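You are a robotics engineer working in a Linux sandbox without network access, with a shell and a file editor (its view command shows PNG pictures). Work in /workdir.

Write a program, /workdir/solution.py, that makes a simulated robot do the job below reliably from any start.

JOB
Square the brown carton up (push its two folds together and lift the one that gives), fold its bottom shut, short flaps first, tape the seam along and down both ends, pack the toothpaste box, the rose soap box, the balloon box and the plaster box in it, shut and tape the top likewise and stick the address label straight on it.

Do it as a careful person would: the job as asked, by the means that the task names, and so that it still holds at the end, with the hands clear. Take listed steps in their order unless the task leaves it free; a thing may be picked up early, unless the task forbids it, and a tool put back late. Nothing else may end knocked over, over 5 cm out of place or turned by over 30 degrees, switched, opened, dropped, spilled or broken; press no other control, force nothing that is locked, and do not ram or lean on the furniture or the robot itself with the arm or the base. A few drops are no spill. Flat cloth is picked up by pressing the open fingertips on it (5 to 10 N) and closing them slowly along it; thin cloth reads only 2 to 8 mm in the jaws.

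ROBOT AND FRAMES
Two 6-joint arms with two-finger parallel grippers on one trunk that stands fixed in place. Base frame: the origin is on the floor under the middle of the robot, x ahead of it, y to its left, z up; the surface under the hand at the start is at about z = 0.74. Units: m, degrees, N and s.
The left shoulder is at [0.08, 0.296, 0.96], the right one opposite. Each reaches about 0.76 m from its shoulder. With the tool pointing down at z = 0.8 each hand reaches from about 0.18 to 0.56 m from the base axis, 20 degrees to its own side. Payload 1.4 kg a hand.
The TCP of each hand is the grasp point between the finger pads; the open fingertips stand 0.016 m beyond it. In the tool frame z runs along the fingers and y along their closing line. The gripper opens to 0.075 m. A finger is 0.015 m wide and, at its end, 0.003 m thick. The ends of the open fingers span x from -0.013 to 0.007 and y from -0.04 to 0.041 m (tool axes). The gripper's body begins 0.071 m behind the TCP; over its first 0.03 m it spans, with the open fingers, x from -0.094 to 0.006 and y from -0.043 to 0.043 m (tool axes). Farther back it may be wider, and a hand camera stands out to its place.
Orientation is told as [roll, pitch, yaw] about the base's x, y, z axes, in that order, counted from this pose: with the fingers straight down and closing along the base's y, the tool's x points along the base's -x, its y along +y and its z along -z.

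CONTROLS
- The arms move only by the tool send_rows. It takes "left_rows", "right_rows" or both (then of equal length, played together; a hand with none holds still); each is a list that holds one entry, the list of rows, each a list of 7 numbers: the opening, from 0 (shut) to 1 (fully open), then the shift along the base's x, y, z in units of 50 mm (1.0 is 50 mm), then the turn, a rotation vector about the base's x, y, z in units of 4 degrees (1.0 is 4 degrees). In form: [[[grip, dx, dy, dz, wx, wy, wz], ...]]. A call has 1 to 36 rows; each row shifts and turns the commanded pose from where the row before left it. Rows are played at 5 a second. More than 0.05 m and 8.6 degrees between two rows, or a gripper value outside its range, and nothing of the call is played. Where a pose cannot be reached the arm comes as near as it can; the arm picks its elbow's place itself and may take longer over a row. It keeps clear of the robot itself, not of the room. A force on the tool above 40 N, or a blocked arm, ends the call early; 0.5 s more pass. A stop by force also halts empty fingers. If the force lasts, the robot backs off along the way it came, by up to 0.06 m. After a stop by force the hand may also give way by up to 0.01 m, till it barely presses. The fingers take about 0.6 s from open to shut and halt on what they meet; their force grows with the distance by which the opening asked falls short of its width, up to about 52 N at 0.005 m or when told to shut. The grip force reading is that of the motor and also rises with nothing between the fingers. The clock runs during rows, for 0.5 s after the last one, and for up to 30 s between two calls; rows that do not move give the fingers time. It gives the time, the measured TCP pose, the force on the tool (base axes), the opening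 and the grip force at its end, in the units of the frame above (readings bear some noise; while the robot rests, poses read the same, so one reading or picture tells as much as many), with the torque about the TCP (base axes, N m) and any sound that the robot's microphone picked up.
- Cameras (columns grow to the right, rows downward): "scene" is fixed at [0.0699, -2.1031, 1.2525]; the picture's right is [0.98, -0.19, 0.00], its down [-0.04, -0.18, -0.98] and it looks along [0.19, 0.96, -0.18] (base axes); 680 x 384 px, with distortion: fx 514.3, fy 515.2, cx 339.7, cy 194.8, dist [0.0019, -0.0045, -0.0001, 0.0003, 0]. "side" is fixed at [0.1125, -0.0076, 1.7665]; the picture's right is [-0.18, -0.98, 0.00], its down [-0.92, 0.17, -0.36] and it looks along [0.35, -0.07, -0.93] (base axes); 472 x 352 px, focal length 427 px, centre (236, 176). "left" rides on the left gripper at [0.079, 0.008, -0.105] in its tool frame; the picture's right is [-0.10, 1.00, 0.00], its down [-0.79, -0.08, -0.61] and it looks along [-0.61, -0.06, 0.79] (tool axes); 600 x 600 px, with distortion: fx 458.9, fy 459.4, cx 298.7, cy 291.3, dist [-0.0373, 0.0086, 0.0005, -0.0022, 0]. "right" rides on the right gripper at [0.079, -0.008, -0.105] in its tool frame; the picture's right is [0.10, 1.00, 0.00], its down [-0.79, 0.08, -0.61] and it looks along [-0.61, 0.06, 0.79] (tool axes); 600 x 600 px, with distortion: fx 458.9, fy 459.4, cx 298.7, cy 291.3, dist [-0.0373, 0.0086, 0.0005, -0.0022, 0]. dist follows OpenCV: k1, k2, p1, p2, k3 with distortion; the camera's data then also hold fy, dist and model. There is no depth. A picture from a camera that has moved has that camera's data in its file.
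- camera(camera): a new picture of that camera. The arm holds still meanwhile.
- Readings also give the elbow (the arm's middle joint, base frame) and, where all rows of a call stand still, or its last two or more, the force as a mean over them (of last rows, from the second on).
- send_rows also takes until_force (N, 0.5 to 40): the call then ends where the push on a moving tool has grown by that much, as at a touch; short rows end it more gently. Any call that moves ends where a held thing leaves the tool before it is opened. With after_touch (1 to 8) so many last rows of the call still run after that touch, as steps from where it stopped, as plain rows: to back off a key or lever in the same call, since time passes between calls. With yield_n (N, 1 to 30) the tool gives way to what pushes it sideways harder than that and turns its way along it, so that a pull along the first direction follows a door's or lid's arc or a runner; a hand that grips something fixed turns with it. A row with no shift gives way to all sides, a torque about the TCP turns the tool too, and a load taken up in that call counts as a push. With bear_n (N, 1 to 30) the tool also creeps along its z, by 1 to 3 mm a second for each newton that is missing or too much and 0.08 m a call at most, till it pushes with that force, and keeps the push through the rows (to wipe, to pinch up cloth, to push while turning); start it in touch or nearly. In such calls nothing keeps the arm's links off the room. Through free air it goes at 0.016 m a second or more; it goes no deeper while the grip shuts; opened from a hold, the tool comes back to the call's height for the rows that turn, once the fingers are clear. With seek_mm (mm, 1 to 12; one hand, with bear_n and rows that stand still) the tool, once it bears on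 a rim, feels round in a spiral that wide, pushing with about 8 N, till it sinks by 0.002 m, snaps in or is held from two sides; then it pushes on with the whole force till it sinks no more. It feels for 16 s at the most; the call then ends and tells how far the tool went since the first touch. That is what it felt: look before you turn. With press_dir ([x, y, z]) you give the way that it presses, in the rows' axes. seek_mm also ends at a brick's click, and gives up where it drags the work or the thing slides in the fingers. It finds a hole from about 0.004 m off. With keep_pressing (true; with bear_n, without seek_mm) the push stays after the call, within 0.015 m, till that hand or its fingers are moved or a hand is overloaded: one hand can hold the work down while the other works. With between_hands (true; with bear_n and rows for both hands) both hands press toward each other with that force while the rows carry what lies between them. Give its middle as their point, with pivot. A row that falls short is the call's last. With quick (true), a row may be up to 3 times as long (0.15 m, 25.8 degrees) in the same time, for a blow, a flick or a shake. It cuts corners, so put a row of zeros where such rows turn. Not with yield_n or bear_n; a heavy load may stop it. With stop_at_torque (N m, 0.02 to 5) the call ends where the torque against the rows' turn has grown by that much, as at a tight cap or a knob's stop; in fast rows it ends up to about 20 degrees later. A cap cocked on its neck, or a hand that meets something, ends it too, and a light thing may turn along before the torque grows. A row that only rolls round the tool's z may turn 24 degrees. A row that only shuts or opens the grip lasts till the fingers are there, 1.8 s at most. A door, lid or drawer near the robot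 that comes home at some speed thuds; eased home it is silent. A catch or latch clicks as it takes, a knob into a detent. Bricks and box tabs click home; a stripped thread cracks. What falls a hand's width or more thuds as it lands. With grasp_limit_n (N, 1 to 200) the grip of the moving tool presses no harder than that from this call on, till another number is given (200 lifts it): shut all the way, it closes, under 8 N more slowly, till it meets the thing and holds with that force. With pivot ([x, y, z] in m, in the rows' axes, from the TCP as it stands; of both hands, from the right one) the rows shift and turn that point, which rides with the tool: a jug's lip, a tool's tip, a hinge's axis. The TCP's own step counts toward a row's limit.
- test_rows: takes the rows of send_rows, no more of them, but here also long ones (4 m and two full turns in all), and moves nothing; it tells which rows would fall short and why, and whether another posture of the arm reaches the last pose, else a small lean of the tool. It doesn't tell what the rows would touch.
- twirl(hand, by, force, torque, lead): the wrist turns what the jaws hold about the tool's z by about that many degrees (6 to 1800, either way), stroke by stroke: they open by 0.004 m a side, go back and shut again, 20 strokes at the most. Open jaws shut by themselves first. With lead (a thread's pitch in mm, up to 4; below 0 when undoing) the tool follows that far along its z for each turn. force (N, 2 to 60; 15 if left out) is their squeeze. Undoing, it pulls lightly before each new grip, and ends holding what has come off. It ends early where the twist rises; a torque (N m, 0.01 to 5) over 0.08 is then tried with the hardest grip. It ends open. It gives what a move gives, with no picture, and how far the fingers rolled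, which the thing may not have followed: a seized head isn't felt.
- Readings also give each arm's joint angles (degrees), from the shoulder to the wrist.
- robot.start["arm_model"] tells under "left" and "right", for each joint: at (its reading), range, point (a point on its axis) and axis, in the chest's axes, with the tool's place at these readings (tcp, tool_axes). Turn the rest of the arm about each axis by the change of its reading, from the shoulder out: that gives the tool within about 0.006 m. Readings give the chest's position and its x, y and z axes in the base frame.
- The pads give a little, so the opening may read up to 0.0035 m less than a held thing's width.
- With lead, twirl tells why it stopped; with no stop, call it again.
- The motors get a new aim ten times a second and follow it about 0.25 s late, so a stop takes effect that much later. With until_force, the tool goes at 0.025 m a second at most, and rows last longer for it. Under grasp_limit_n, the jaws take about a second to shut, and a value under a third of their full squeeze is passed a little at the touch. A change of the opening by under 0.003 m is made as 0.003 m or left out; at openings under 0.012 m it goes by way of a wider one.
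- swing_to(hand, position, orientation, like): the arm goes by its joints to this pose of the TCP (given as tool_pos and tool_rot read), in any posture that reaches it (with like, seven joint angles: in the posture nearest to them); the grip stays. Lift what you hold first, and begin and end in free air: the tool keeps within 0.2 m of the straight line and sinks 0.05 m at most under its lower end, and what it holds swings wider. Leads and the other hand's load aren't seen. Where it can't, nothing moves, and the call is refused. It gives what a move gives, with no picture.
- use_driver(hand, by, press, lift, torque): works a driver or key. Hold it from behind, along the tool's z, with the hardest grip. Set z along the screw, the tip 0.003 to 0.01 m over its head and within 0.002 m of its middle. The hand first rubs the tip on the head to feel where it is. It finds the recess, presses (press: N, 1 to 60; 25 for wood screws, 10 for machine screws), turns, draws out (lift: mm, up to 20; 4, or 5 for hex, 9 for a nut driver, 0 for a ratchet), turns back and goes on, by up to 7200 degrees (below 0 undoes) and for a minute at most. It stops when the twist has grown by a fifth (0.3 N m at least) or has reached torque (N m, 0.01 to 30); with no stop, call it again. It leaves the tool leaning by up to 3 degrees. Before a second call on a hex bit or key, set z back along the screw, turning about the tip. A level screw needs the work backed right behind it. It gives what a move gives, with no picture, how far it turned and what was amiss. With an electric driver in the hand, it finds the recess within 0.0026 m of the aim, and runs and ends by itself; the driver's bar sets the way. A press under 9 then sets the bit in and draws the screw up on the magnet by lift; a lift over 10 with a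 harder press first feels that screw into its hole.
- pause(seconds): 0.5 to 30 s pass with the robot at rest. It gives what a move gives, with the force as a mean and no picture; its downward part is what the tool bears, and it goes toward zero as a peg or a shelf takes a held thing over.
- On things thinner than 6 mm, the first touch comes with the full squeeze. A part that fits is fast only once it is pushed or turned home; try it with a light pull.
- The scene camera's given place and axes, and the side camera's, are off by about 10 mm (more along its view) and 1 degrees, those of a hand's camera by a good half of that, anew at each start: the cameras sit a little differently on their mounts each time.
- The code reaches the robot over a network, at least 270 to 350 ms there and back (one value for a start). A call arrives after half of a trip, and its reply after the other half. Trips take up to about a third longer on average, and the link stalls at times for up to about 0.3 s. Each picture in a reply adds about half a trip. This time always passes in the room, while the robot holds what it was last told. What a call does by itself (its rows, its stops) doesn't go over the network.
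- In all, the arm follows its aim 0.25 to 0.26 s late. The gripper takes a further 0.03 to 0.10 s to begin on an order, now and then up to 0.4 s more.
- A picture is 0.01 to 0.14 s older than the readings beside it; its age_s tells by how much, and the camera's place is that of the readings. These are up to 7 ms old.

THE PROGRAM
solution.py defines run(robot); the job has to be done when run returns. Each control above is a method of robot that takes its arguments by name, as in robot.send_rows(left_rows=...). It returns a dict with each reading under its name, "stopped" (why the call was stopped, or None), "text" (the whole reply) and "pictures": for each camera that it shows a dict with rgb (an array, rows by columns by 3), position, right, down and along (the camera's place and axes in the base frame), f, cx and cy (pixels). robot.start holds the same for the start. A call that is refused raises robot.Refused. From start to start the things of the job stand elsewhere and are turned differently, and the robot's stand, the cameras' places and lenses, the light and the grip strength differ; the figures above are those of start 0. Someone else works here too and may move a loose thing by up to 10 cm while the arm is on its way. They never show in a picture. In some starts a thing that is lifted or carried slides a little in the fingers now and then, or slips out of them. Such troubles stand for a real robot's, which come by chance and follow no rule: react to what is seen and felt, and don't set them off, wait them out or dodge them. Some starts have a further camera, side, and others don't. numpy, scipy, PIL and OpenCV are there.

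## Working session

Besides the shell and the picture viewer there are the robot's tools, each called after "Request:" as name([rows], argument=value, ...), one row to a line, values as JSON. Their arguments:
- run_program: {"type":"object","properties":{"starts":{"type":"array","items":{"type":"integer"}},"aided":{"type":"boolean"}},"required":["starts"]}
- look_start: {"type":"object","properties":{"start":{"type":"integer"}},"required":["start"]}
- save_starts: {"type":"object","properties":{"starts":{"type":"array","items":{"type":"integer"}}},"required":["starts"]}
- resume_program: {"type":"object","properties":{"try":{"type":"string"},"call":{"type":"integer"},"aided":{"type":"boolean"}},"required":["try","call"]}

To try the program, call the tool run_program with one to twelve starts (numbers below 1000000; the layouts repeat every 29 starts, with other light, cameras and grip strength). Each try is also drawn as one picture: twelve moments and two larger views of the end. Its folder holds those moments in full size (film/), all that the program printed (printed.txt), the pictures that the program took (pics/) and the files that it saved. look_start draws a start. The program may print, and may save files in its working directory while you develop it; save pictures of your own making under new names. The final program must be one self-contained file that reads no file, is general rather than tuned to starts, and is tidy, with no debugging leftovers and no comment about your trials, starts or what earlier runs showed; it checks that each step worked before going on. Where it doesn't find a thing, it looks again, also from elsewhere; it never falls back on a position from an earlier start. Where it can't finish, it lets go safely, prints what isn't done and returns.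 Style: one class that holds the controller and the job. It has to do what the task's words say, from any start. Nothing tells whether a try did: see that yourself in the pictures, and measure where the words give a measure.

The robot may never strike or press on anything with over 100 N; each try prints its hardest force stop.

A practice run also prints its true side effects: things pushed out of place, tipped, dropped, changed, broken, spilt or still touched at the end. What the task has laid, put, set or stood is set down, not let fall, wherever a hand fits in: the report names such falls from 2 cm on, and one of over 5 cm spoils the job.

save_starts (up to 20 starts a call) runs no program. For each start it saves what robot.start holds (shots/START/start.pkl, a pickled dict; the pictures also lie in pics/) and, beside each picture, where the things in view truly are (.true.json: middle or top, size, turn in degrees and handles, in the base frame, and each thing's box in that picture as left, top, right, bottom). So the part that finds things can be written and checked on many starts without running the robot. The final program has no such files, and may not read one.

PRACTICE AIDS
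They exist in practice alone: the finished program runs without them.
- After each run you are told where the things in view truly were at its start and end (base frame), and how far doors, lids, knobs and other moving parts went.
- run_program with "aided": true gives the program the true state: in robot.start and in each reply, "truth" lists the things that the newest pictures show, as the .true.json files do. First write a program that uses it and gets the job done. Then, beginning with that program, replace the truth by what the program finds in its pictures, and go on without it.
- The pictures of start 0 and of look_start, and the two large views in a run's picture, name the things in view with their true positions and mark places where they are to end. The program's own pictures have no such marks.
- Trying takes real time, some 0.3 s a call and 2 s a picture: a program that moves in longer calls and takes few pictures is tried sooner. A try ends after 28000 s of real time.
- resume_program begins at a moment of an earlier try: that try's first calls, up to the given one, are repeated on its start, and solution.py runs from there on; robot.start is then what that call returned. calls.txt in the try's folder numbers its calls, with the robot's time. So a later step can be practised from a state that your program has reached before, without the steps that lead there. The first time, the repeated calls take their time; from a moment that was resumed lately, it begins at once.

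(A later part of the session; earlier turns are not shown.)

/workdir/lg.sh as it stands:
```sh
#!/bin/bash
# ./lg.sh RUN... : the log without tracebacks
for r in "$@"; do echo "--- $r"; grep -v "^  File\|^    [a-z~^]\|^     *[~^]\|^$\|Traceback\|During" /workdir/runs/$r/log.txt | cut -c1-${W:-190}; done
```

```bash
cd /workdir; cat src/p6*.py src/p7*.py src/p8*.py src/run.py
```

```text
    # ---------------------------------------------------------------- shutting and taping

    def fold_flaps(self):
        """Folds the upper flaps in. The right hand bridges both short ones till the far flap leans over them."""
        self.shift(self.bench)
        K = self.carton_frame()

        def short(h, angle, push=4, lean=None, lift=0.0):
            tip, _, normal = self.flap(2 - HANDS[h], angle, np.interp(angle, (-25, 0, 90), (0.065, 0.06, 0.052)), 0.005)
            out, lean = HANDS[h] * Y, lean or np.interp(angle, (0, 60, 90, 135), (45, 42, 36, 28))
            T = tip_at(tip + (0.03, 0, lift), 0.3 * X - sin(lean) * out - cos(lean) * Z, x=out)
            return self.pushing(h, K, T, -normal * np.interp(angle, (-5, 10), (0, push)))

        def bridge(y, z):
            return K @ pose((-0.008, y, 0.049 + z)) @ turn(Y, -10) @ tip_at((0, 0, 0), sin(37) * Y - cos(37) * Z, x=Y)

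        def pinch(angle, push=0, back=0.0):
            tip, along, _ = self.flap(0, angle, 0.055)
            T = tip_at(tip + 0.086 * Y, -cos(62) * along - sin(62) * Y, x=Y) @ pose(-back * Z)
            return self.pushing('left', K, T, -push * (Z + 0.3 * X))

        def near(angle, y, radius=0.07, push=None, lift=0.0):
            tip, _, normal = self.flap(2, angle, radius, 0.004)
            push = np.interp(angle, (-5, 10, 90), (0, 0.3, 0.42)) / radius if push is None else push
            return self.pushing('right', K, tip_at(tip + (0, y, lift), 0.3 * X + sin(33) * Y - cos(33) * Z, x=Y), -push * normal)

        def far(angle, roll, width, push=7.5, back=0):
            (tip, _, normal), (_, up, side) = self.flap(0, angle, 0.06, 0.003), self.flap(0, roll, 0)
            T = tip_at(tip + 0.086 * Y - width / 2 * side, -cos(58) * up - sin(58) * Y, x=Y)
            return self.pushing('left', K, T, -push * normal - back * X), width / JAW

        self.bring(**{h: (short(h, -25, lift=0.06), 0) for h in HANDS})
        self.confirm('carton', *HANDS)
        self.move(**{h: [short(h, a) for a in (-20, 0, 20, 40, 60, 80, 100, 115, 130)] for h in HANDS}, speed=0.012, spin=5)
        self.wait(5)
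        self.note('at', 'shorts', 'flap')
        self.move([short('left', 115, 2), short('left', 102, 2, 50)],
                  [short('right', *at) for at in ((115, 2), (102, 1), (75, 0), (45, 0))]
                  + [pose(K[:3, :3] @ (0, -0.03, 0.07)) @ short('right', 45, 0)], speed=0.012)
        self.carton.upper[1::2] = 102, 78
        self.travel('right', bridge(-0.04, 0.13))
        self.move(right=[bridge(0.03, 0.09), bridge(0.046, 0.06)])
        self.move(right=[bridge(0.046, 0.03), bridge(0.052, -0.012)], speed=0.01)
        self.note('at', 'bridge', 'flap')
        self.move([pose(K[:3, :3] @ (0, y, z)) @ short('left', 95, 0, 50) for y, z in ((0, 0.004), (0.025, 0.02), (0.08, 0.065))]
                  + [(pinch(0, back=0.07), 0.65), pinch(0)], speed=0.02)
        if not self.grip('left', 0.0035, 20):
            raise RuntimeError('the far flap was missed')
        self.move([pinch(0, 6), pinch(15, 8), pinch(32, 7), pinch(47, 7)], speed=0.008, spin=4)
        self.note('at', 'lean', 'flap')
        self.move(right=[bridge(0.035, 0.02), bridge(-0.03, 0.115), near(-22, 0, lift=0.05), near(-22, 0.04), near(-3, 0.05)], speed=0.02)
        self.move([far(49, 42, 0.012), far(53, 20, 0.025), far(58, 5, 0.032)], near(5, 0.06), speed=0.008, spin=4)
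        self.move(3 * [far(58, 5, 0.032, back=1)] + [far(58, 5, 0.032)],
                  [near(20, 0.06), near(35, 0.06), near(50, 0.05), near(65, 0.03, 0.065), near(78, 0.01, 0.06), near(90, -0.01, 0.055, 10)],
                  speed=0.008)
        self.note('at', 'near', 'flap')
        self.move([far(65, 0, 0.045), far(80, 0, 0.056), far(90, 0, 0.056, 16)], speed=0.008, spin=4)
        self.note('at', 'far', 'flap')
        shut = max(self.over_top(self.fingertip(h))[2] for h in HANDS) < 0.012
        self.move(right=near(90, -0.08, 0.055, 0, 0.08))
        self.move([self.straddle(0.1, 0.02, lean=55), self.straddle(0.1, 0.09, lean=45)], speed=0.015)
        self.carton.upper[:] = 53, 87, 53, 87
        self.see_carton()
        if not shut or self.carton.upper[::2].min() < 30:
            raise RuntimeError('the flaps do not shut')

    def over_top(self, point):
        """Where a point lies, counted from the middle of the shut carton's top."""
        return apply(inverse(self.carton_frame()), point) - TOP * Z

    def straddle(self, y, z, push=0, lean=40, swing=0, roll=0, width=0.07):
        """The left hand's goal with one open finger on each long flap."""
        back = level(90 + swing)
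        T = tip_at((0, y, TOP + z), -cos(lean) * Z - sin(lean) * back, x=back) @ turn(Z, roll)
        return self.pushing('left', self.carton_frame(), T, -push * Z), width / JAW

    def gun_hand(self, y, z, pitch, push=0 * Z, trim=0 * Z):
        """The right hand's aim for the gun's roller to be over or beside the seam, with the gun pitched back from upright."""
        seat = self.held['right'].pose
        gun = aimed(trim + (0, y, TOP + z), -X, x=-sin(pitch) * Y - cos(pitch) * Z) @ pose(-ROLLER)
        return self.pushing('right', self.carton_frame(), gun @ inverse(seat), push, apply(seat, ROLLER))

    def cross_arms(self):
        """Chooses the gun's pitch on the left wall and the left hand's hold on the top that keep the arms apart."""
        def arm(h, T, opening=None):
            return min(0.02, self.margin(h, T) / 400), self.bulk(h, self.reachable(h, T), opening)
        guns = {pitch: [arm('right', self.gun_hand(WALL, z, pitch - less, -7 * Y)) for z, less in ((-0.008, 0), (-0.055, 10))]
                for pitch in (80, 84, 88)}
        holds = {(y, *way): arm('left', self.straddle(y, 0, 0, *way)[0], 0.5)
                 for y, *way in grid((0.035, 0.05), (30, 40, 50), (45, 55, 65), (0, -15))}
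        return max(itertools.product(guns, holds), key=lambda pair: min(
            min(margin, holds[pair[1]][0], gap(balls, holds[pair[1]][1]) - 0.005) for margin, balls in guns[pair[0]]))

    def lay_strip(self):
        """Lays tape up the right wall, along the seam and down the left wall. Returns whether it was heard to unwind on each."""
        trim, (pitch, (y, *way)), heard = np.zeros(3), self.cross_arms(), []

        def roll(*legs, push=0 * Z, speed=0.007, bearing_on=None):
            self.move(right=[self.gun_hand(*leg, push * (k or len(legs) == 1), trim) for k, leg in enumerate(legs)], speed=speed, spin=5)
            self.check_hold('right')
            miss = self.over_top(apply(self.tool('right') @ self.held['right'].pose, ROLLER)) - (0, *legs[-1][:2])
            trim[0] -= 0.7 * miss[0]
            if bearing_on:
                trim[bearing_on] = np.clip(miss[bearing_on], -0.025, 0.025)
            self.note('roll', legs[-1], miss)
            return 'rip' in self.reading['text']

        self.move([self.straddle(-0.03, 0.05)])
        self.move([self.straddle(-0.03, 0.035, 6), self.straddle(-0.03, 0, 15), self.straddle(-0.03, 0, 22)], speed=0.008)
        if self.over_top(self.fingertip('left'))[2] > 0.012:
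            raise RuntimeError('the flaps do not lie flat')
        self.carton.upper[:] = 90
        roll((-0.17, 0.02, -3), (-0.16, -0.05, -3), speed=0.02)
        roll(*2 * [(-WALL, -0.05, -3)], push=7 * Y, bearing_on=1)
        heard.append(roll((-WALL, 0.005, -3), push=7 * Y))
        roll((-0.13, 0.03, 0), (-0.112, 0.028, 3))
        roll(*2 * [(-0.112, 0.012, 3)], push=-8 * Z, bearing_on=2)
        heard.append(roll((-0.07, 0.012, 3), push=Y - 9 * Z))
        roll((-0.07, 0.012, 3), push=-15 * Z)
        self.move([self.straddle(-0.03, 0), self.straddle(0.02, 0.03), self.straddle(0.2, 0.06, lean=50)], speed=0.02)
        self.retire('left')
        for along, back, push in ((-0.035, 20, 14), (0, 40, 10), (0.045, 55, 8), (0.09, 68, 8)):
            heard.append(roll((along, 0.012, back), push=Y - push * Z, bearing_on=2))
        roll((0.145, 0.012, 68), push=Y - 7 * Z)
        roll((0.15, -0.008, pitch))
        self.travel('left', *self.straddle(y, 0.08, 0, *way, 0.038))
        self.move([self.straddle(y, z, push, *way, 0.038) for z, push in ((0.02, 0), (0, 5), (0, 25))], speed=0.012)
        roll((0.143, -0.008, pitch))
        roll(*2 * [(WALL, -0.008, pitch)], push=-7 * Y)
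        heard.append(roll((WALL, -0.058, pitch - 10), push=-7 * Y))
        roll((0.16, -0.055, pitch - 10))
        self.move([self.straddle(y, z, 0, *way, 0.038) for z in (0, 0.08)])
        self.retire('left')
        roll((0.19, 0, 60), (0.19, 0.1, 45), speed=0.03)
        return all(heard)

    def tape_seam(self):
        self.see_carton()
        self.take_gun('taping')
        self.travel('right', self.gun_hand(-0.19, 0.04, -3))
        gun = self.solid('tape gun', self.tool('right') @ self.held['right'].pose)
        self.gauge('right', self.look('left', spots(gun, 0.04)))
        self.travel('left', *self.straddle(-0.03, 0.09))
        self.confirm('carton', 'left')
        laid = self.lay_strip()
        self.put('right', self.parking)
        if not laid:
            raise RuntimeError('the tape did not take')

    # ---------------------------------------------------------------- turning over and packing

    @staticmethod
    def at_ends(T, height, angle, tilt=0, off=0.0):
        """The hands on the short walls of the carton, over T and turned over by an angle: the left is the crank, the right the pivot."""
        K = raised(T, height) @ turn(X, tilt) @ turn(Y, angle)
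        crank, pivot = K @ tip_at((0, 0.1235 + off, -0.018), -Y, x=X) @ turn(Z, -10), apply(K, (0, -0.1235 - off, -0.018))
        return {'left': turn(T[:3, 0], 7 - tilt, apply(crank, TIP * Z) + 0.03 * Z) @ crank,
                'right': tip_at(pivot, T[:3, :3] @ (cos(10) * level(50) - sin(10) * Z), x=-T[:3, 0])}

    def landing_hands(self, T):
        return {h: [self.at_ends(T, height, 180, off=off)[h] for height, off in ((0.0525, 0), (0.0525, 0.02), (0.2, 0.05))] for h in HANDS}

    def turn_over(self):
        """Lifts the carton between both hands, turns it about its long axis and sets it down on its taped bottom."""
        start = self.see_carton()
        way = [(start, 0.136, 0, 0), (start, 0.156, 0, 0)]
        way += [(blend(start, self.landing, a / 180), np.interp(a, (0, 30, 90, 150, 180), (0.175, 0.2, 0.195, 0.16, 0.12)), a, 7)
                for a in range(0, 181, 15)]
        way += [(self.landing, 0.0775, 180, 0), (self.landing, 0.0525, 180, 0)]

        def goals(stages, push=0, off=0.0):
            return {h: [(self.pushing(h, np.eye(4), self.at_ends(*stage, off)[h], push * (Z / 30 - HANDS[h] * stage[0][:3, 1])), 0.9 * (h == 'left'))
                        for stage in stages] for h in HANDS}
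        self.bring(**{h: goal for h, (goal,) in goals([(start, 0.2, 0, 0)], off=0.04).items()})
        self.confirm('carton', *HANDS)
        self.move(**goals(way[:1], off=0.025))
        self.move(**goals(way[:1]), speed=0.006)
        self.move(**goals(way[:1], 15), speed=0.006)
        self.note('at', 'squeeze', 'inside')
        if abs((self.fingertip('left') - self.fingertip('right')) @ start[:3, 1] - 0.247) > 0.015:
            raise RuntimeError('the carton is not between the hands')
        self.move(**goals(way[1:3], 15), speed=0.01, spin=5)
        self.move(**goals(way[3:-2], 15), speed=0.015, spin=6)
        self.move(**goals(way[-2:-1], 15), speed=0.01)
        self.move(**goals(way[-1:], 15), speed=0.004)
        self.note('at', 'down', 'inside')
        self.places['carton'], self.carton.shear = self.landing, self.carton.shear * -1
        self.carton.upper, self.carton.lower = np.zeros(4), np.full(4, 90.0)
        self.move(**goals(way[-1:]), speed=0.008)
        self.move(**goals(way[-1:], off=0.02), speed=0.008)
        self.move(**goals([(self.landing, 0.2, 180, 0)], off=0.05))
        self.see_carton()

    def seat(self, name, h, H):
        """The best way to set a box, held like this, in its place in the carton: how easy it is, and the box's pose."""
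        (x, y, z), (long, wide, high), K = SEATS[name], self.sizes[name], self.carton_frame()
        walls, options = self.solid('carton'), []
        for way, roll, nod in grid((90, -90), (0, 7, 14), (0, -10, 10, -20, 20)):
            middle = (x, y, z - 0.044 + (high + wide * sin(roll) + long * abs(sin(nod))) / 2)
            T = K @ pose(middle) @ turn(Y, -roll * np.sign(x)) @ turn(Z, way) @ turn(Y, nod) @ pose(-high / 2 * Z)
            if self.margin(h, T @ H, raised(T @ H, 0.12)) > 0:
                ease = self.ease(h, [T @ H, raised(T @ H, 0.04)], walls, (wide + 0.01) / JAW)
                options.append((min(ease, 0.01) - 0.0002 * abs(nod) - 0.0001 * roll, T))
        return max(options, key=lambda option: option[0], default=(-1, None))

    def pack(self, name):
        if name not in self.packed:
            self.shift(self.packing)
            opening = self.box_opening(name)

            def plan():
                picks = [(self.pick_ease(h, name, H, opening), h, H) for h in HANDS for H in self.box_grips(name)]
                rated = [(min(ease + 0.004, self.seat(name, h, H)[0]), h, H) for ease, h, H in picks if ease > -0.005]
                if not rated:
                    raise RuntimeError(f'the {name} is out of reach')
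                return *max(rated, key=lambda entry: entry[0])[1:], opening
            h = self.take_box(name, plan)
            self.gauge(h)
            T = self.seat(name, h, inverse(self.held[h].pose))[1]
            if T is None:
                raise RuntimeError(f'the {name} has turned in the fingers')
            self.put(h, T, TABLE + 0.205 - T[2, 3], 'carton')
            self.packed[name] = self.places.pop(name)
        inside = np.array([block(self.carton_frame(), (0.16, 0.23, 0.09))])
        views = []
        for h in HANDS:
            views.append(self.look(h, spots(self.solid(name, self.packed[name]), 0.03), views, (70, 90)))
            if (views[-1].masks[BOXES[name][0]] & covered(views[-1], inside)).sum() > 300:
                return
        self.places[name] = on_table(*self.packed.pop(name)[:2, 3], 0)
        raise RuntimeError(f'the {name} is not in the carton')

    # ---------------------------------------------------------------- the label

    def return_gun(self):
        if not close_to(self.find('tape gun', 'right', 'left'), self.gun_home, 0.02, 10):
            self.take_gun('carrying')
            self.put('right', self.gun_home)
            if not close_to(self.find('tape gun', 'right', 'left'), self.gun_home, 0.03, 15):
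                raise RuntimeError('the tape gun is not back in its place')

    def stick_label(self):
        """The left hand peels the label off its feeder and lays it beside the seam, and the right hand dabs it down."""
        self.shift(self.finishing, 0.02, 10)
        self.find('label', 'left', 'right')
        spot, blocks = self.carton_frame() @ pose((-0.038, 0, TOP)), self.obstacles('label')
        nip = lambda H, back=0.0: self.places['label'] @ pose((-0.047 - back, 0, FEEDER_TOP)) @ H
        lay = lambda H, droop, z=0.0: spot @ pose((0, 0.104 * cos(droop) - 0.057, 0.104 * sin(droop) + z)) @ turn(Z, -90) @ H
        dab = lambda y, z, push=0, x=0.0: self.pushing('right', spot, tip_at((x, y, z), sin(25) * Y - cos(25) * Z, x=-Y), -push * Z)
        H = max((turn(Y, tilt) @ turn(Z, swing) @ tip_at((0, 0, 0), X, x=side * Y)
                 for swing, tilt, side in grid((0, 15, -15, 30, -30), (30, 35, 25, 40), (1, -1))),
                key=lambda H: min(0.006, self.ease('left', [nip(H), nip(H, 0.04), lay(H, 42), lay(H, 6, 0.006)], blocks, 0.3)))
        self.bring(left=(raised(nip(H, 0.05), 0.04), 0.35))
        self.confirm('label', 'left')
        self.move([nip(H, 0.04), nip(H, 0.015)], speed=0.01)
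        self.move(pose(0.7 * step(self.tool('left'), nip(H, 0.015))[0]) @ nip(H), speed=0.006)
        self.set_jaws('left', 0, grasp_limit_n=15)
        self.move(raised(nip(H), 0.06), speed=0.008)
        self.move(raised(nip(H), 0.14), speed=0.015)
        hanging = inverse(H) @ turn(Y, 42) @ pose(0.047 * X)
        self.held['left'] = SimpleNamespace(name='label', pose=hanging, width=-1, weight=0,
                                            balls=balls_at(spots([block(np.eye(4), LABEL)], 0.03), 0.015))
        self.bring(left=(lay(H, 42, 0.05), 0))
        view = self.look('right', spots([block(lay(H, 42, 0.05) @ hanging, LABEL)], 0.03))
        self.held['left'] = None
        if evidence(view, 'white', spots([block(self.tool('left') @ hanging, LABEL)], 0.015, 0.7)[None]).mean() < 0.3:
            raise RuntimeError('the label is not in the fingers')
        self.travel('right', dab(-0.14, 0.1), 0)
        self.move([lay(H, droop) for droop in (42, 30, 20, 10, 6)], speed=0.008)
        self.move(right=dab(-0.045, 0.03))
        self.move(right=[dab(-0.045, 0), dab(-0.045, 0, 5)], speed=0.008)
        self.set_jaws('left', 0.16)
        self.move(pose(spot[:3, :3] @ (0, 0.04, 0.005)) @ lay(H, 6), speed=0.006)
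        self.move(pose(spot[:3, :3] @ (0, 0.07, 0.06)) @ lay(H, 6))
        self.retire('left')
        self.labelled = True
        dabs = [dab(-0.045, 0), dab(-0.045, 0.015)]
        for x, y in ((0, 0), (0.02, 0.042), (-0.02, 0.042)):
            dabs += [dab(y, z, push, x) for z, push in ((0.015, 0), (0, 0), (0, 6), (0, 0), (0.015, 0))]
        self.move(right=dabs + [dab(0.042, 0.08)], speed=0.01)
        view = self.look('right', spots([block(spot @ turn(Z, 90), LABEL)], 0.03), slope=(60, 90))
        x, _, agreeing = fit([view], lambda x: (view.camera[None], [('white', np.array(
            [block(spot @ pose((*x[:2], 0)) @ turn(Z, 90 + x[2]), LABEL)]))]), (0.02, 0.02, 10), (40, 20, 10, 5, 3))
        self.note('stuck', x, agreeing)
        if agreeing < 20 or abs(x[2]) > 10:
            print('The label does not lie straight on the carton.')

    # ---------------------------------------------------------------- the job

    def recover(self):
        """Backs both hands off, sets down what they still hold and takes them out of the way."""
        for h, held in self.held.items():
            if held and not self.holds(h):
                T = self.tool(h) @ held.pose
                self.places[held.name], self.held[h] = on_table(*T[:2, 3], bearing(T[:, 0])), None
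            if not self.held[h] and self.width(h) > 0.001:
                self.set_jaws(h, min(1.0, self.width(h) / JAW + 0.2))
            self.go(h, raised(self.aim[h] @ pose(-0.03 * Z), 0.04), speed=0.015)
            self.rebase(h)
        for h, held in self.held.items():
            if held:
                self.put(h, held.origin)
        self.retire(*HANDS)

    def attempt(self, what, action):
        """Whether an action succeeds in a few tries."""
        for _ in range(4):
            for act in (action, self.recover):
                try:
                    act()
                    if act is action:
                        return True
                except (RuntimeError, self.robot.Refused) as trouble:
                    print(f'Trying to {what}: {trouble}.')
        return False

    def steps(self):
        return [('find the things', self.survey), ('make room', self.make_room),
                ('square the carton up', self.square_up), ('stand it on end', self.stand_up),
                ('fold the bottom shut', self.fold_flaps), ('tape the bottom', self.tape_seam),
                ('turn the carton over', self.turn_over),
                *((f'pack the {name}', lambda name=name: self.pack(name)) for name in BOXES),
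                ('fold the top shut', self.fold_flaps), ('tape the top', self.tape_seam),
                ('stick the label on', self.stick_label), ('put the tape gun back', self.return_gun),
                ('take the hands away', lambda: self.retire(*HANDS))]

    def work(self):
        steps = self.steps()
        while steps and self.attempt(*steps[0]):
            steps.pop(0)
        print('Not done: ' + ', '.join(what for what, _ in steps) + '.' if steps else 'The job is done.')


def run(robot):
    Packer(robot).work()
```

```bash
cd /workdir; cat src/dev.py dev/f2.py dev/f6.py
```

```text
import re, pickle, time, traceback, sys
RESUME=''
np.set_printoptions(suppress=True,linewidth=170,precision=1)
def mm(v): return np.round(np.array(v)*1000).astype(int)
TN={'carton':'brown carton right wall','label':'address label','tape gun':'blue tape gun'}
class Tap:
    Refused=None
    def __init__(s,robot): s.r=robot; s.start=robot.start; s.Refused=robot.Refused; s.n=0; s.truth={}; s.fresh=[]; s.note(robot.start,'start',{})
    def note(s,rep,name,kw):
        if rep.get('truth') is not None and rep.get('pictures'):
            for t in rep['truth']: s.truth[t['name']]=t
            s.fresh=[t['name'] for t in rep['truth']]
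        r=dict(rep); r['pictures']={k:{a:b for a,b in p.items() if a!='rgb'} for k,p in (rep.get('pictures') or {}).items()}
        with open('replies.pkl','ab') as f: pickle.dump((s.n,name,kw,r),f)
    def __getattr__(s,name):
        def call(**kw):
            rep=getattr(s.r,name)(**kw); s.n+=1; s.note(rep,name,kw)
            if name=='send_rows':
                if rep['stopped'] and 'as much as was asked' not in rep['stopped']: print(f"   STOP #{s.n}",rep['stopped'][:120])
                for l in rep['text'].split('\n'):
                    if l and not re.match(r"(heard|stops so|clock|left_|right_|chest|left joints|right joints|stopped)",l): print(f"   >> #{s.n}",l[:160])
            return rep
        return call
class Dev(Packer):
    verbose=False
    def __init__(s,robot):
        super().__init__(robot if 'plain' in vars(type(robot)) else Tap(robot)); s.stage=0
        if RESUME and robot.start['clock']>1:
            st,n,truth=pickle.loads(bytes.fromhex(RESUME)); s.__dict__.update(st); s.robot.n=n; s.robot.truth=truth
    def save(s):
        with open('state.pkl','ab') as f: pickle.dump(({k:v for k,v in s.__dict__.items() if k not in ('robot','reading','views')},s.robot.n,s.robot.truth),f)
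    def play(s,paths,**kw):
        for h,P in paths.items():
            m,T=min(((s.margin(h,T),T) for T,_ in P),key=lambda a:a[0])
            if m<-4: print(f"   !! #{s.robot.n} reach {h} {m:.0f}",mm(T[:3,3]),np.round(s.joints(h,T)).astype(int))
        ok=super().play(paths,**kw); s.save(); return ok
    def true_place(s,name):
        T=s.robot.truth
        if name=='carton':
            if not all(f'brown carton {w} wall' in s.robot.fresh for w in ('left','right')): return None
            a,b=[np.array(T[f'brown carton {w} wall']['centre']) for w in ('left','right')]; return on_table(*((a+b)/2)[:2],wrap(bearing(a-b)-90,180))
        t=T.get(TN.get(name,name))
        if t and t['name'] in s.robot.fresh: return on_table(*t['centre'][:2],t['yaw']+90*(name=='label'))
    def err(s,name,T=None):
        T=s.places[name] if T is None else T; P=s.true_place(name)
        return '?' if P is None else f"{mm(T[:2,3]-P[:2,3])}{wrap(bearing(T[:,0])-bearing(P[:,0]),180):.1f}"
    def gun_true(s):
        if 'blue tape gun' not in s.robot.fresh: return None
        P=s.tool('right')@s.held['right'].pose; t=s.robot.truth['blue tape gun']; v=np.array(t['handles'][0])-t['centre']
        def res(w):
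            R=Rotation.from_rotvec(w).as_matrix()@P[:3,:3]; x=R[:,0]
            return np.r_[(R@[-.0934,-.0175,0]-v)/.0006,(np.degrees(np.arccos(R[2,2]))-t.get('tilt',0))/.3,wrap(bearing(x)-t['yaw'])/(.3/max(np.hypot(*x[:2]),.02)),w*3]
        w=least_squares(res,np.zeros(3)).x; return pose(t['centre'],Rotation.from_rotvec(w).as_matrix()@P[:3,:3])@pose(-.029*Z)
    def true_roller(s):
        if not s.robot.truth: return ''
        s.peek(); G=s.gun_true(); P=s.true_place('carton')
        if G is None or P is None: return '?'
        return f"{mm(apply(inverse(s.carton_frame(P)),apply(G,ROLLER))-TOP*Z)} C{s.err('carton')}"
    def note(s,name,*a):
        if not s.verbose: return
        n=f'#{s.robot.n}'
        if name=='calibration': print('  cal',a[1],[s.offsets[h] for h in HANDS])
        elif name=='roll': print('  ',n,'roll',mm(a[0][:2]),'miss',mm(a[1]),np.round(s.force('right')).astype(int),*re.findall('heard: (.*)',s.reading['text']),'true',s.true_roller())
        elif name=='gauge': print('  ',n,'gauge',mm(a[0][:3]),a[0][3:],'sd',a[1][:3]*1000,a[1][3:],a[2])
        elif name=='confirm': print('  ',n,'confirm',a[0],'%.2f'%a[1],a[2],mm(a[3][0][:2]),'%.1f'%a[3][1][2])
        elif name=='stuck': print('  ',n,'label',mm(a[0][:2]),a[0][2],a[1])
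        elif name=='at': print('  ',n,a[0],s.at('left'),s.at('right'),(s.peek(),s.brief(*a[1:]))[1] if s.robot.truth and a[1:] else '')
        elif s.stage: print('  ',n,name,mm(a[0][:2,3]),'%.0f'%bearing(a[0][:,0]),'err',s.err(name,a[0]),'sd %.1f %.1f n %d ev %.2f'%(a[1][:2].max()*1000,a[1][2],a[2],a[3])) if name not in BOXES else 0
    def see_carton(s):
        T=super().see_carton()
        if s.verbose: print('     form %.0f'%s.carton.shear,np.round(s.carton.upper).astype(int),s.brief('flap','right wall') if s.robot.truth else '')
        return T
    def recover(s):
        e=sys.last_trouble
        if e: print('    ','<'.join(f'{f.name}:{f.lineno}' for f in traceback.extract_tb(e.__traceback__)[:0:-1][:5]),f'#{s.robot.n}')
        s.peek('side','scene'); super().recover()
    def drive(s,last=99,tries=True):
        out=sys.stdout; sys.stdout=open('log.txt','w',buffering=1); s.verbose=True; steps=s.steps(); end='done'
        def guarded(act):
            try: act()
            except Exception as e:
                sys.last_trouble=e
                if not tries: raise ValueError(str(e))
                raise
        try:
            while s.stage<min(len(steps),last+1):
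                what,act=steps[s.stage]; s.save(); print(f"== {s.stage} {what} #{s.robot.n} t{s.reading['clock']:.0f}")
                if not s.attempt(what,lambda: guarded(act)): end='gave up: '+what; break
                if s.stage==0: print('  ',mm(list(vars(s.table).values())),*[n[:4] for n in s.places])
                s.stage+=1
            s.save()
        except Exception: end=f'crash in {what} #{s.robot.n}'; traceback.print_exc(file=sys.stdout); s.peek('side','scene')
        print(end); sys.stdout=out; print(end)
    def brief(s,*keys):
        o=[]
        for n in sorted(s.robot.fresh):
            t=s.robot.truth[n]
            if any(k in n for k in keys):
                m=''.join(w[0] for w in n.split()[2:]) if 'carton' in n else n.split()[-2]
                o.append(f"{m}:{t['now']:.0f}" if 'now' in t else f"{m or 'C'}:{mm(t.get('centre',t.get('top')))}y{t.get('yaw'):.0f}t{t.get('tilt')}")
        return ' '.join(o)
    def peek(s,*cs):
        for c in cs or ('side',):
            if c in s.robot.start['pictures'] or s.robot.start['clock']>1: s.robot.camera(camera=c)
    def at(s,h): return f"{h[0]} tip{mm(s.fingertip(h))} F{np.round(s.force(h)).astype(int)} w{s.width(h)*1000:.0f}"
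def run(robot): Dev(robot).drive(tries=False)
def run(robot):
    c=Dev(robot); out=sys.stdout; sys.stdout=open('log.txt','w',buffering=1); trim=np.array([-.002,.006,0])
    def show(k):
        c.peek('scene'); t=c.true_roller(); G=c.gun_true(); P=c.tool('right')@c.held['right'].pose
        d=step(np.eye(4),inverse(P)@G) if G is not None else (0*Z,0*Z)
        print(k,'t%.1f'%c.reading['clock'],c.at('right'),'true',t,'gun true-read',mm(d[0]),d[1],c.reading['right_finger_force'],*re.findall('heard: (.*)',c.reading['text']))
    try:
        show('start')
        c.move(right=[c.gun_hand(-.17,.02,-3),c.gun_hand(-.16,-.05,-3)],speed=.02,spin=5); show('air')
        c.move(right=[c.gun_hand(-WALL,-.05,-3),c.gun_hand(-WALL,-.05,-3,7*Y)],speed=.007,spin=5); show('press')
        for z in (-.035,-.02,-.01,-.003,.005):
            c.move(right=c.gun_hand(-WALL,z,-3,7*Y,trim),speed=.007); show(z)
    except Exception: traceback.print_exc(file=sys.stdout); print(c.reading['text'])
```

```bash
cd /workdir; ls runs/073_start3 runs/074_start3; ./lg.sh 073_start3 074_start3 076_start3; cat tmp/rd.py; python3 tmp/rd.py 073_start3 196 203
```

```text
runs/073_start3:
calls.txt
film
film.png
log.txt
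pics
printed.txt
replies.pkl
solution.py
state.pkl

runs/074_start3:
calls.txt
film
film.png
log.txt
pics
printed.txt
replies.pkl
solution.py
state.pkl
--- 073_start3
== 4 fold the bottom shut #144 t349
   #148 carton [ 457 -107] 8 err [9 0]-0.0 sd 0.4 0.1 n 371 ev 1.00
     form 0 [-2  0  0  0] bbf:-2 fbf:0 ftf:1 lbf:0 ltf:-0 rbf:-0 rw:89
   #152 carton [ 457 -107] 8 err [9 0]0.1 sd 1.4 0.2 n 184 ev 1.00
   #152 confirm carton 1.00 184 [0 0] 0.2
   #154 shorts l tip[476 -25 894] F[ 0 -1  2] w0 r tip[ 499 -180  895] F[1 2 2] w0 bbf:-2 btf:1 fbf:0 lbf:129 rbf:129 rtf:-0
   #159 bridge l tip[474 -33 915] F[ 0 -1  1] w0 r tip[442 -56 916] F[ 1 -1  3] w0 bbf:-2 btf:1 fbf:0 ftf:1 lbf:106 rbf:103
   #163 lean l tip[487 -15 961] F[2 3 7] w3 r tip[442 -54 917] F[-2 -2  2] w0 bbf:46 btf:1 fbf:0 ftf:1 lbf:99 rbf:103
   #167 near l tip[460 -20 958] F[1 0 6] w32 r tip[ 424 -117  930] F[0 4 6] w0 bbf:52 fbf:90 ftf:2 lbf:90 rbf:90 rtf:-0
   #169 far l tip[447 -18 927] F[ 0  1 15] w56 r tip[ 424 -118  930] F[-2  3  5] w0 bbf:88 btf:-4 fbf:90 ftf:3 lbf:90 rbf:90
   #176 carton [ 463 -117] 17 err [ 8 -1]0.2 sd 0.4 0.1 n 450 ev 1.00
     form -1 [49 87 50 87] bbf:48 fbf:52 ftf:1 lbf:89 ltf:-0 rbf:89 rw:92
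== 5 tape the bottom #176 t429
   #180 carton [ 463 -114] 17 err [8 2]0.5 sd 0.3 0.2 n 373 ev 1.00
     form -2 [49 83 51 87] bbf:48 fbf:52 lbf:89 ltf:-0 rbf:89 rtf:-0 rw:92
   #182 tape gun [ 341 -521] 40 err [ 8 -1]-0.3 sd 0.3 0.3 n 121 ev 0.90
   #185 tape gun [ 341 -522] 39 err [ 8 -2]-0.8 sd 0.3 0.2 n 30 ev 1.00
   #185 confirm tape gun 1.00 30 [ 0 -1] -0.5
   #192 gauge [-2  0  0] [ 0.  -0.2 -0.1] sd [3.3 1.8 4.8] [1.5 3.9 1.2] 5
   #194 carton [ 463 -116] 17 err [8 0]0.1 sd 0.8 0.3 n 125 ev 1.00
   #194 confirm carton 1.00 125 [ 0 -2] -0.4
   #197 roll [-160  -50] miss [2 2 3] [ 0  0 -2] true [   4 -156  -39] C[7 2]0.6
   #199 roll [-136  -50] miss [1 6 5] [ 1 -6 -4] rip true [   1 -135  -39] C[7 2]0.6
   STOP #201 stopped in row 8 (right hand): the held thing left the tool; the commanded pose is now the measured one
RuntimeError: stopped in row 8 (right hand): the held thing left the tool; the commanded pose is now the measured one
ValueError: stopped in row 8 (right hand): the held thing left the tool; the commanded pose is now the measured one
crash in tape the bottom #201
--- 074_start3
TypeError: 'NoneType' object is not subscriptable
--- 076_start3
start t474.7 r tip[ 555 -330 1165] F[ 0  0 -3] w22 true ? gun true-read [-7 -3  9] [-0.5  1.6 -0.6] 57.8
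air t477.8 r tip[ 545 -300 1075] F[ 2  0 -3] w22 true ? gun true-read [-6  0  9] [ 0.1  1.5 -0.8] 58.5
press t481.4 r tip[ 537 -274 1075] F[ 2 -7 -3] w22 true ? gun true-read [-8  4 10] [2.1 1.8 0.5] 57.7 rip
-0.035 t483.9 r tip[ 533 -269 1089] F[ 4 -8 -3] w22 true ? gun true-read [-8  5 10] [0.2 1.6 1.3] 58.0
-0.02 t486.2 r tip[ 534 -270 1102] F[ 2 -5 -5] w22 true ? gun true-read [-8  4  9] [-0.3  1.7  1.3] 57.2 rip
-0.01 t488.4 r tip[ 534 -269 1119] F[ 2 -5 -2] w22 true ? gun true-read [-10   1  10] [-3.6  1.4  1.7] 57.7 rip
-0.003 t490.5 r tip[ 524 -247 1116] F[ 1 -1 -4] w22 true ? gun true-read [-7 -3 10] [ 1.4  1.3 -0.4] 57.6
0.005 t492.7 r tip[ 523 -245 1119] F[ 0  0 -5] w22 true ? gun true-read [-7 -3  9] [-2.3  1.5  0.2] 57.9
import pickle,sys,numpy as np
np.set_printoptions(suppress=True,linewidth=200,precision=1)
def recs(run):
    with open(f'/workdir/runs/{run}/replies.pkl','rb') as f:
        try:
            while True: yield pickle.load(f)
        except EOFError: pass
if __name__=='__main__':
    a,b=map(int,sys.argv[2:4])
    for n,name,kw,r in recs(sys.argv[1]):
        if a<=n<=b and 'left_force' in r:
            print(n,name,{k:(len(v[0]) if k.endswith('rows') else v) for k,v in kw.items()},*[f"{h[0]} {np.round(np.array(r[h+'_tool_pos'])*1000).astype(int)} {np.array(r[h+'_tool_rot'])} F{np.round(r[h+'_force']).astype(int)} w{r[h+'_gripper_width']*1000:.0f}" for h in ('left','right')],(r['stopped'] or '')[:30])
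196 send_rows {'left_rows': 14} l [ 457 -125  939] [ -0.1 -37.4 -73.4] F[-2  0 20] w70 r [ 542 -336 1158] [ 48.3 -87.8 -29.9] F[ 0  0 -4] w22 
197 send_rows {'right_rows': 6} l [ 458 -125  939] [ -0.1 -37.4 -73.4] F[-1  2 21] w70 r [ 533 -307 1066] [ 53.4 -87.7 -34.7] F[ 0  0 -2] w22 
199 send_rows {'right_rows': 9} l [ 458 -125  939] [ -0.1 -37.4 -73.4] F[-1  1 21] w70 r [ 525 -280 1066] [ 57.6 -87.3 -37.8] F[ 1 -6 -4] w22 
201 send_rows {'right_rows': 8} l [ 462 -132  947] [  1.  -40.  -74.4] F[-1 -1  3] w70 r [ 514 -254 1127] [ 89.8 -80.5 -65.7] F[-1  0  1] w0 stopped in row 8 (right hand):
```

```bash
cd /workdir; cat v/see.py; cat tmp/ed.py; python3 v/see.py 073_start3 191 192 194
```

```text
# python3 v/see.py RUN n... : hand pictures of those calls, with the belief drawn in and the colour classes
exec(open('/workdir/v/rep.py').read())
def load(run):
    S=states(run)
    class R2(Replay):
        plain=True
        def sync(s,c,i): c.__dict__.update([x for x in S if x[1]<=s.R[i][0]][-1][0])
    return RepDev(R2(run))
if __name__=='__main__':
    c=load(sys.argv[1]); ims=[]; ns=[int(a) for a in sys.argv[2:] if a.isdigit()]; cl='c' in sys.argv
    for i,x in enumerate(c.robot.R):
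        if x[1]=='camera' and x[0] in ns:
            if x[2]['camera'] in HANDS:
                v=c.view(i); items=[c.solid(n) for n in c.places]+[c.solid(k.name,c.tool(h)@k.pose) for h,k in c.held.items() if k and k.name!='label']
                ims+=[draw(v,items)]+[classes(v)]*cl
            else:
                im=c.robot.picture(i)['pictures'][x[2]['camera']]['rgb']; s=max(im.shape); ims.append(np.pad(im,((0,s-im.shape[0]),(0,s-im.shape[1]),(0,0))))
    sheet(ims,min(len(ims),4 if len(ims)!=6 else 3),500 if len(ims)<4 else 380)
def sub(f,*pairs):
    s=open('/workdir/'+f).read()
    for a,b in zip(pairs[::2],pairs[1::2]):
        assert s.count(a)==1,(f,a,s.count(a)); s=s.replace(a,b)
    open('/workdir/'+f,'w').write(s)
def between(f,a,b,new):
    s=open('/workdir/'+f).read(); i=s.index(a); j=s.index(b,i) if b else len(s); open('/workdir/'+f,'w').write(s[:i]+new+s[j:])
```

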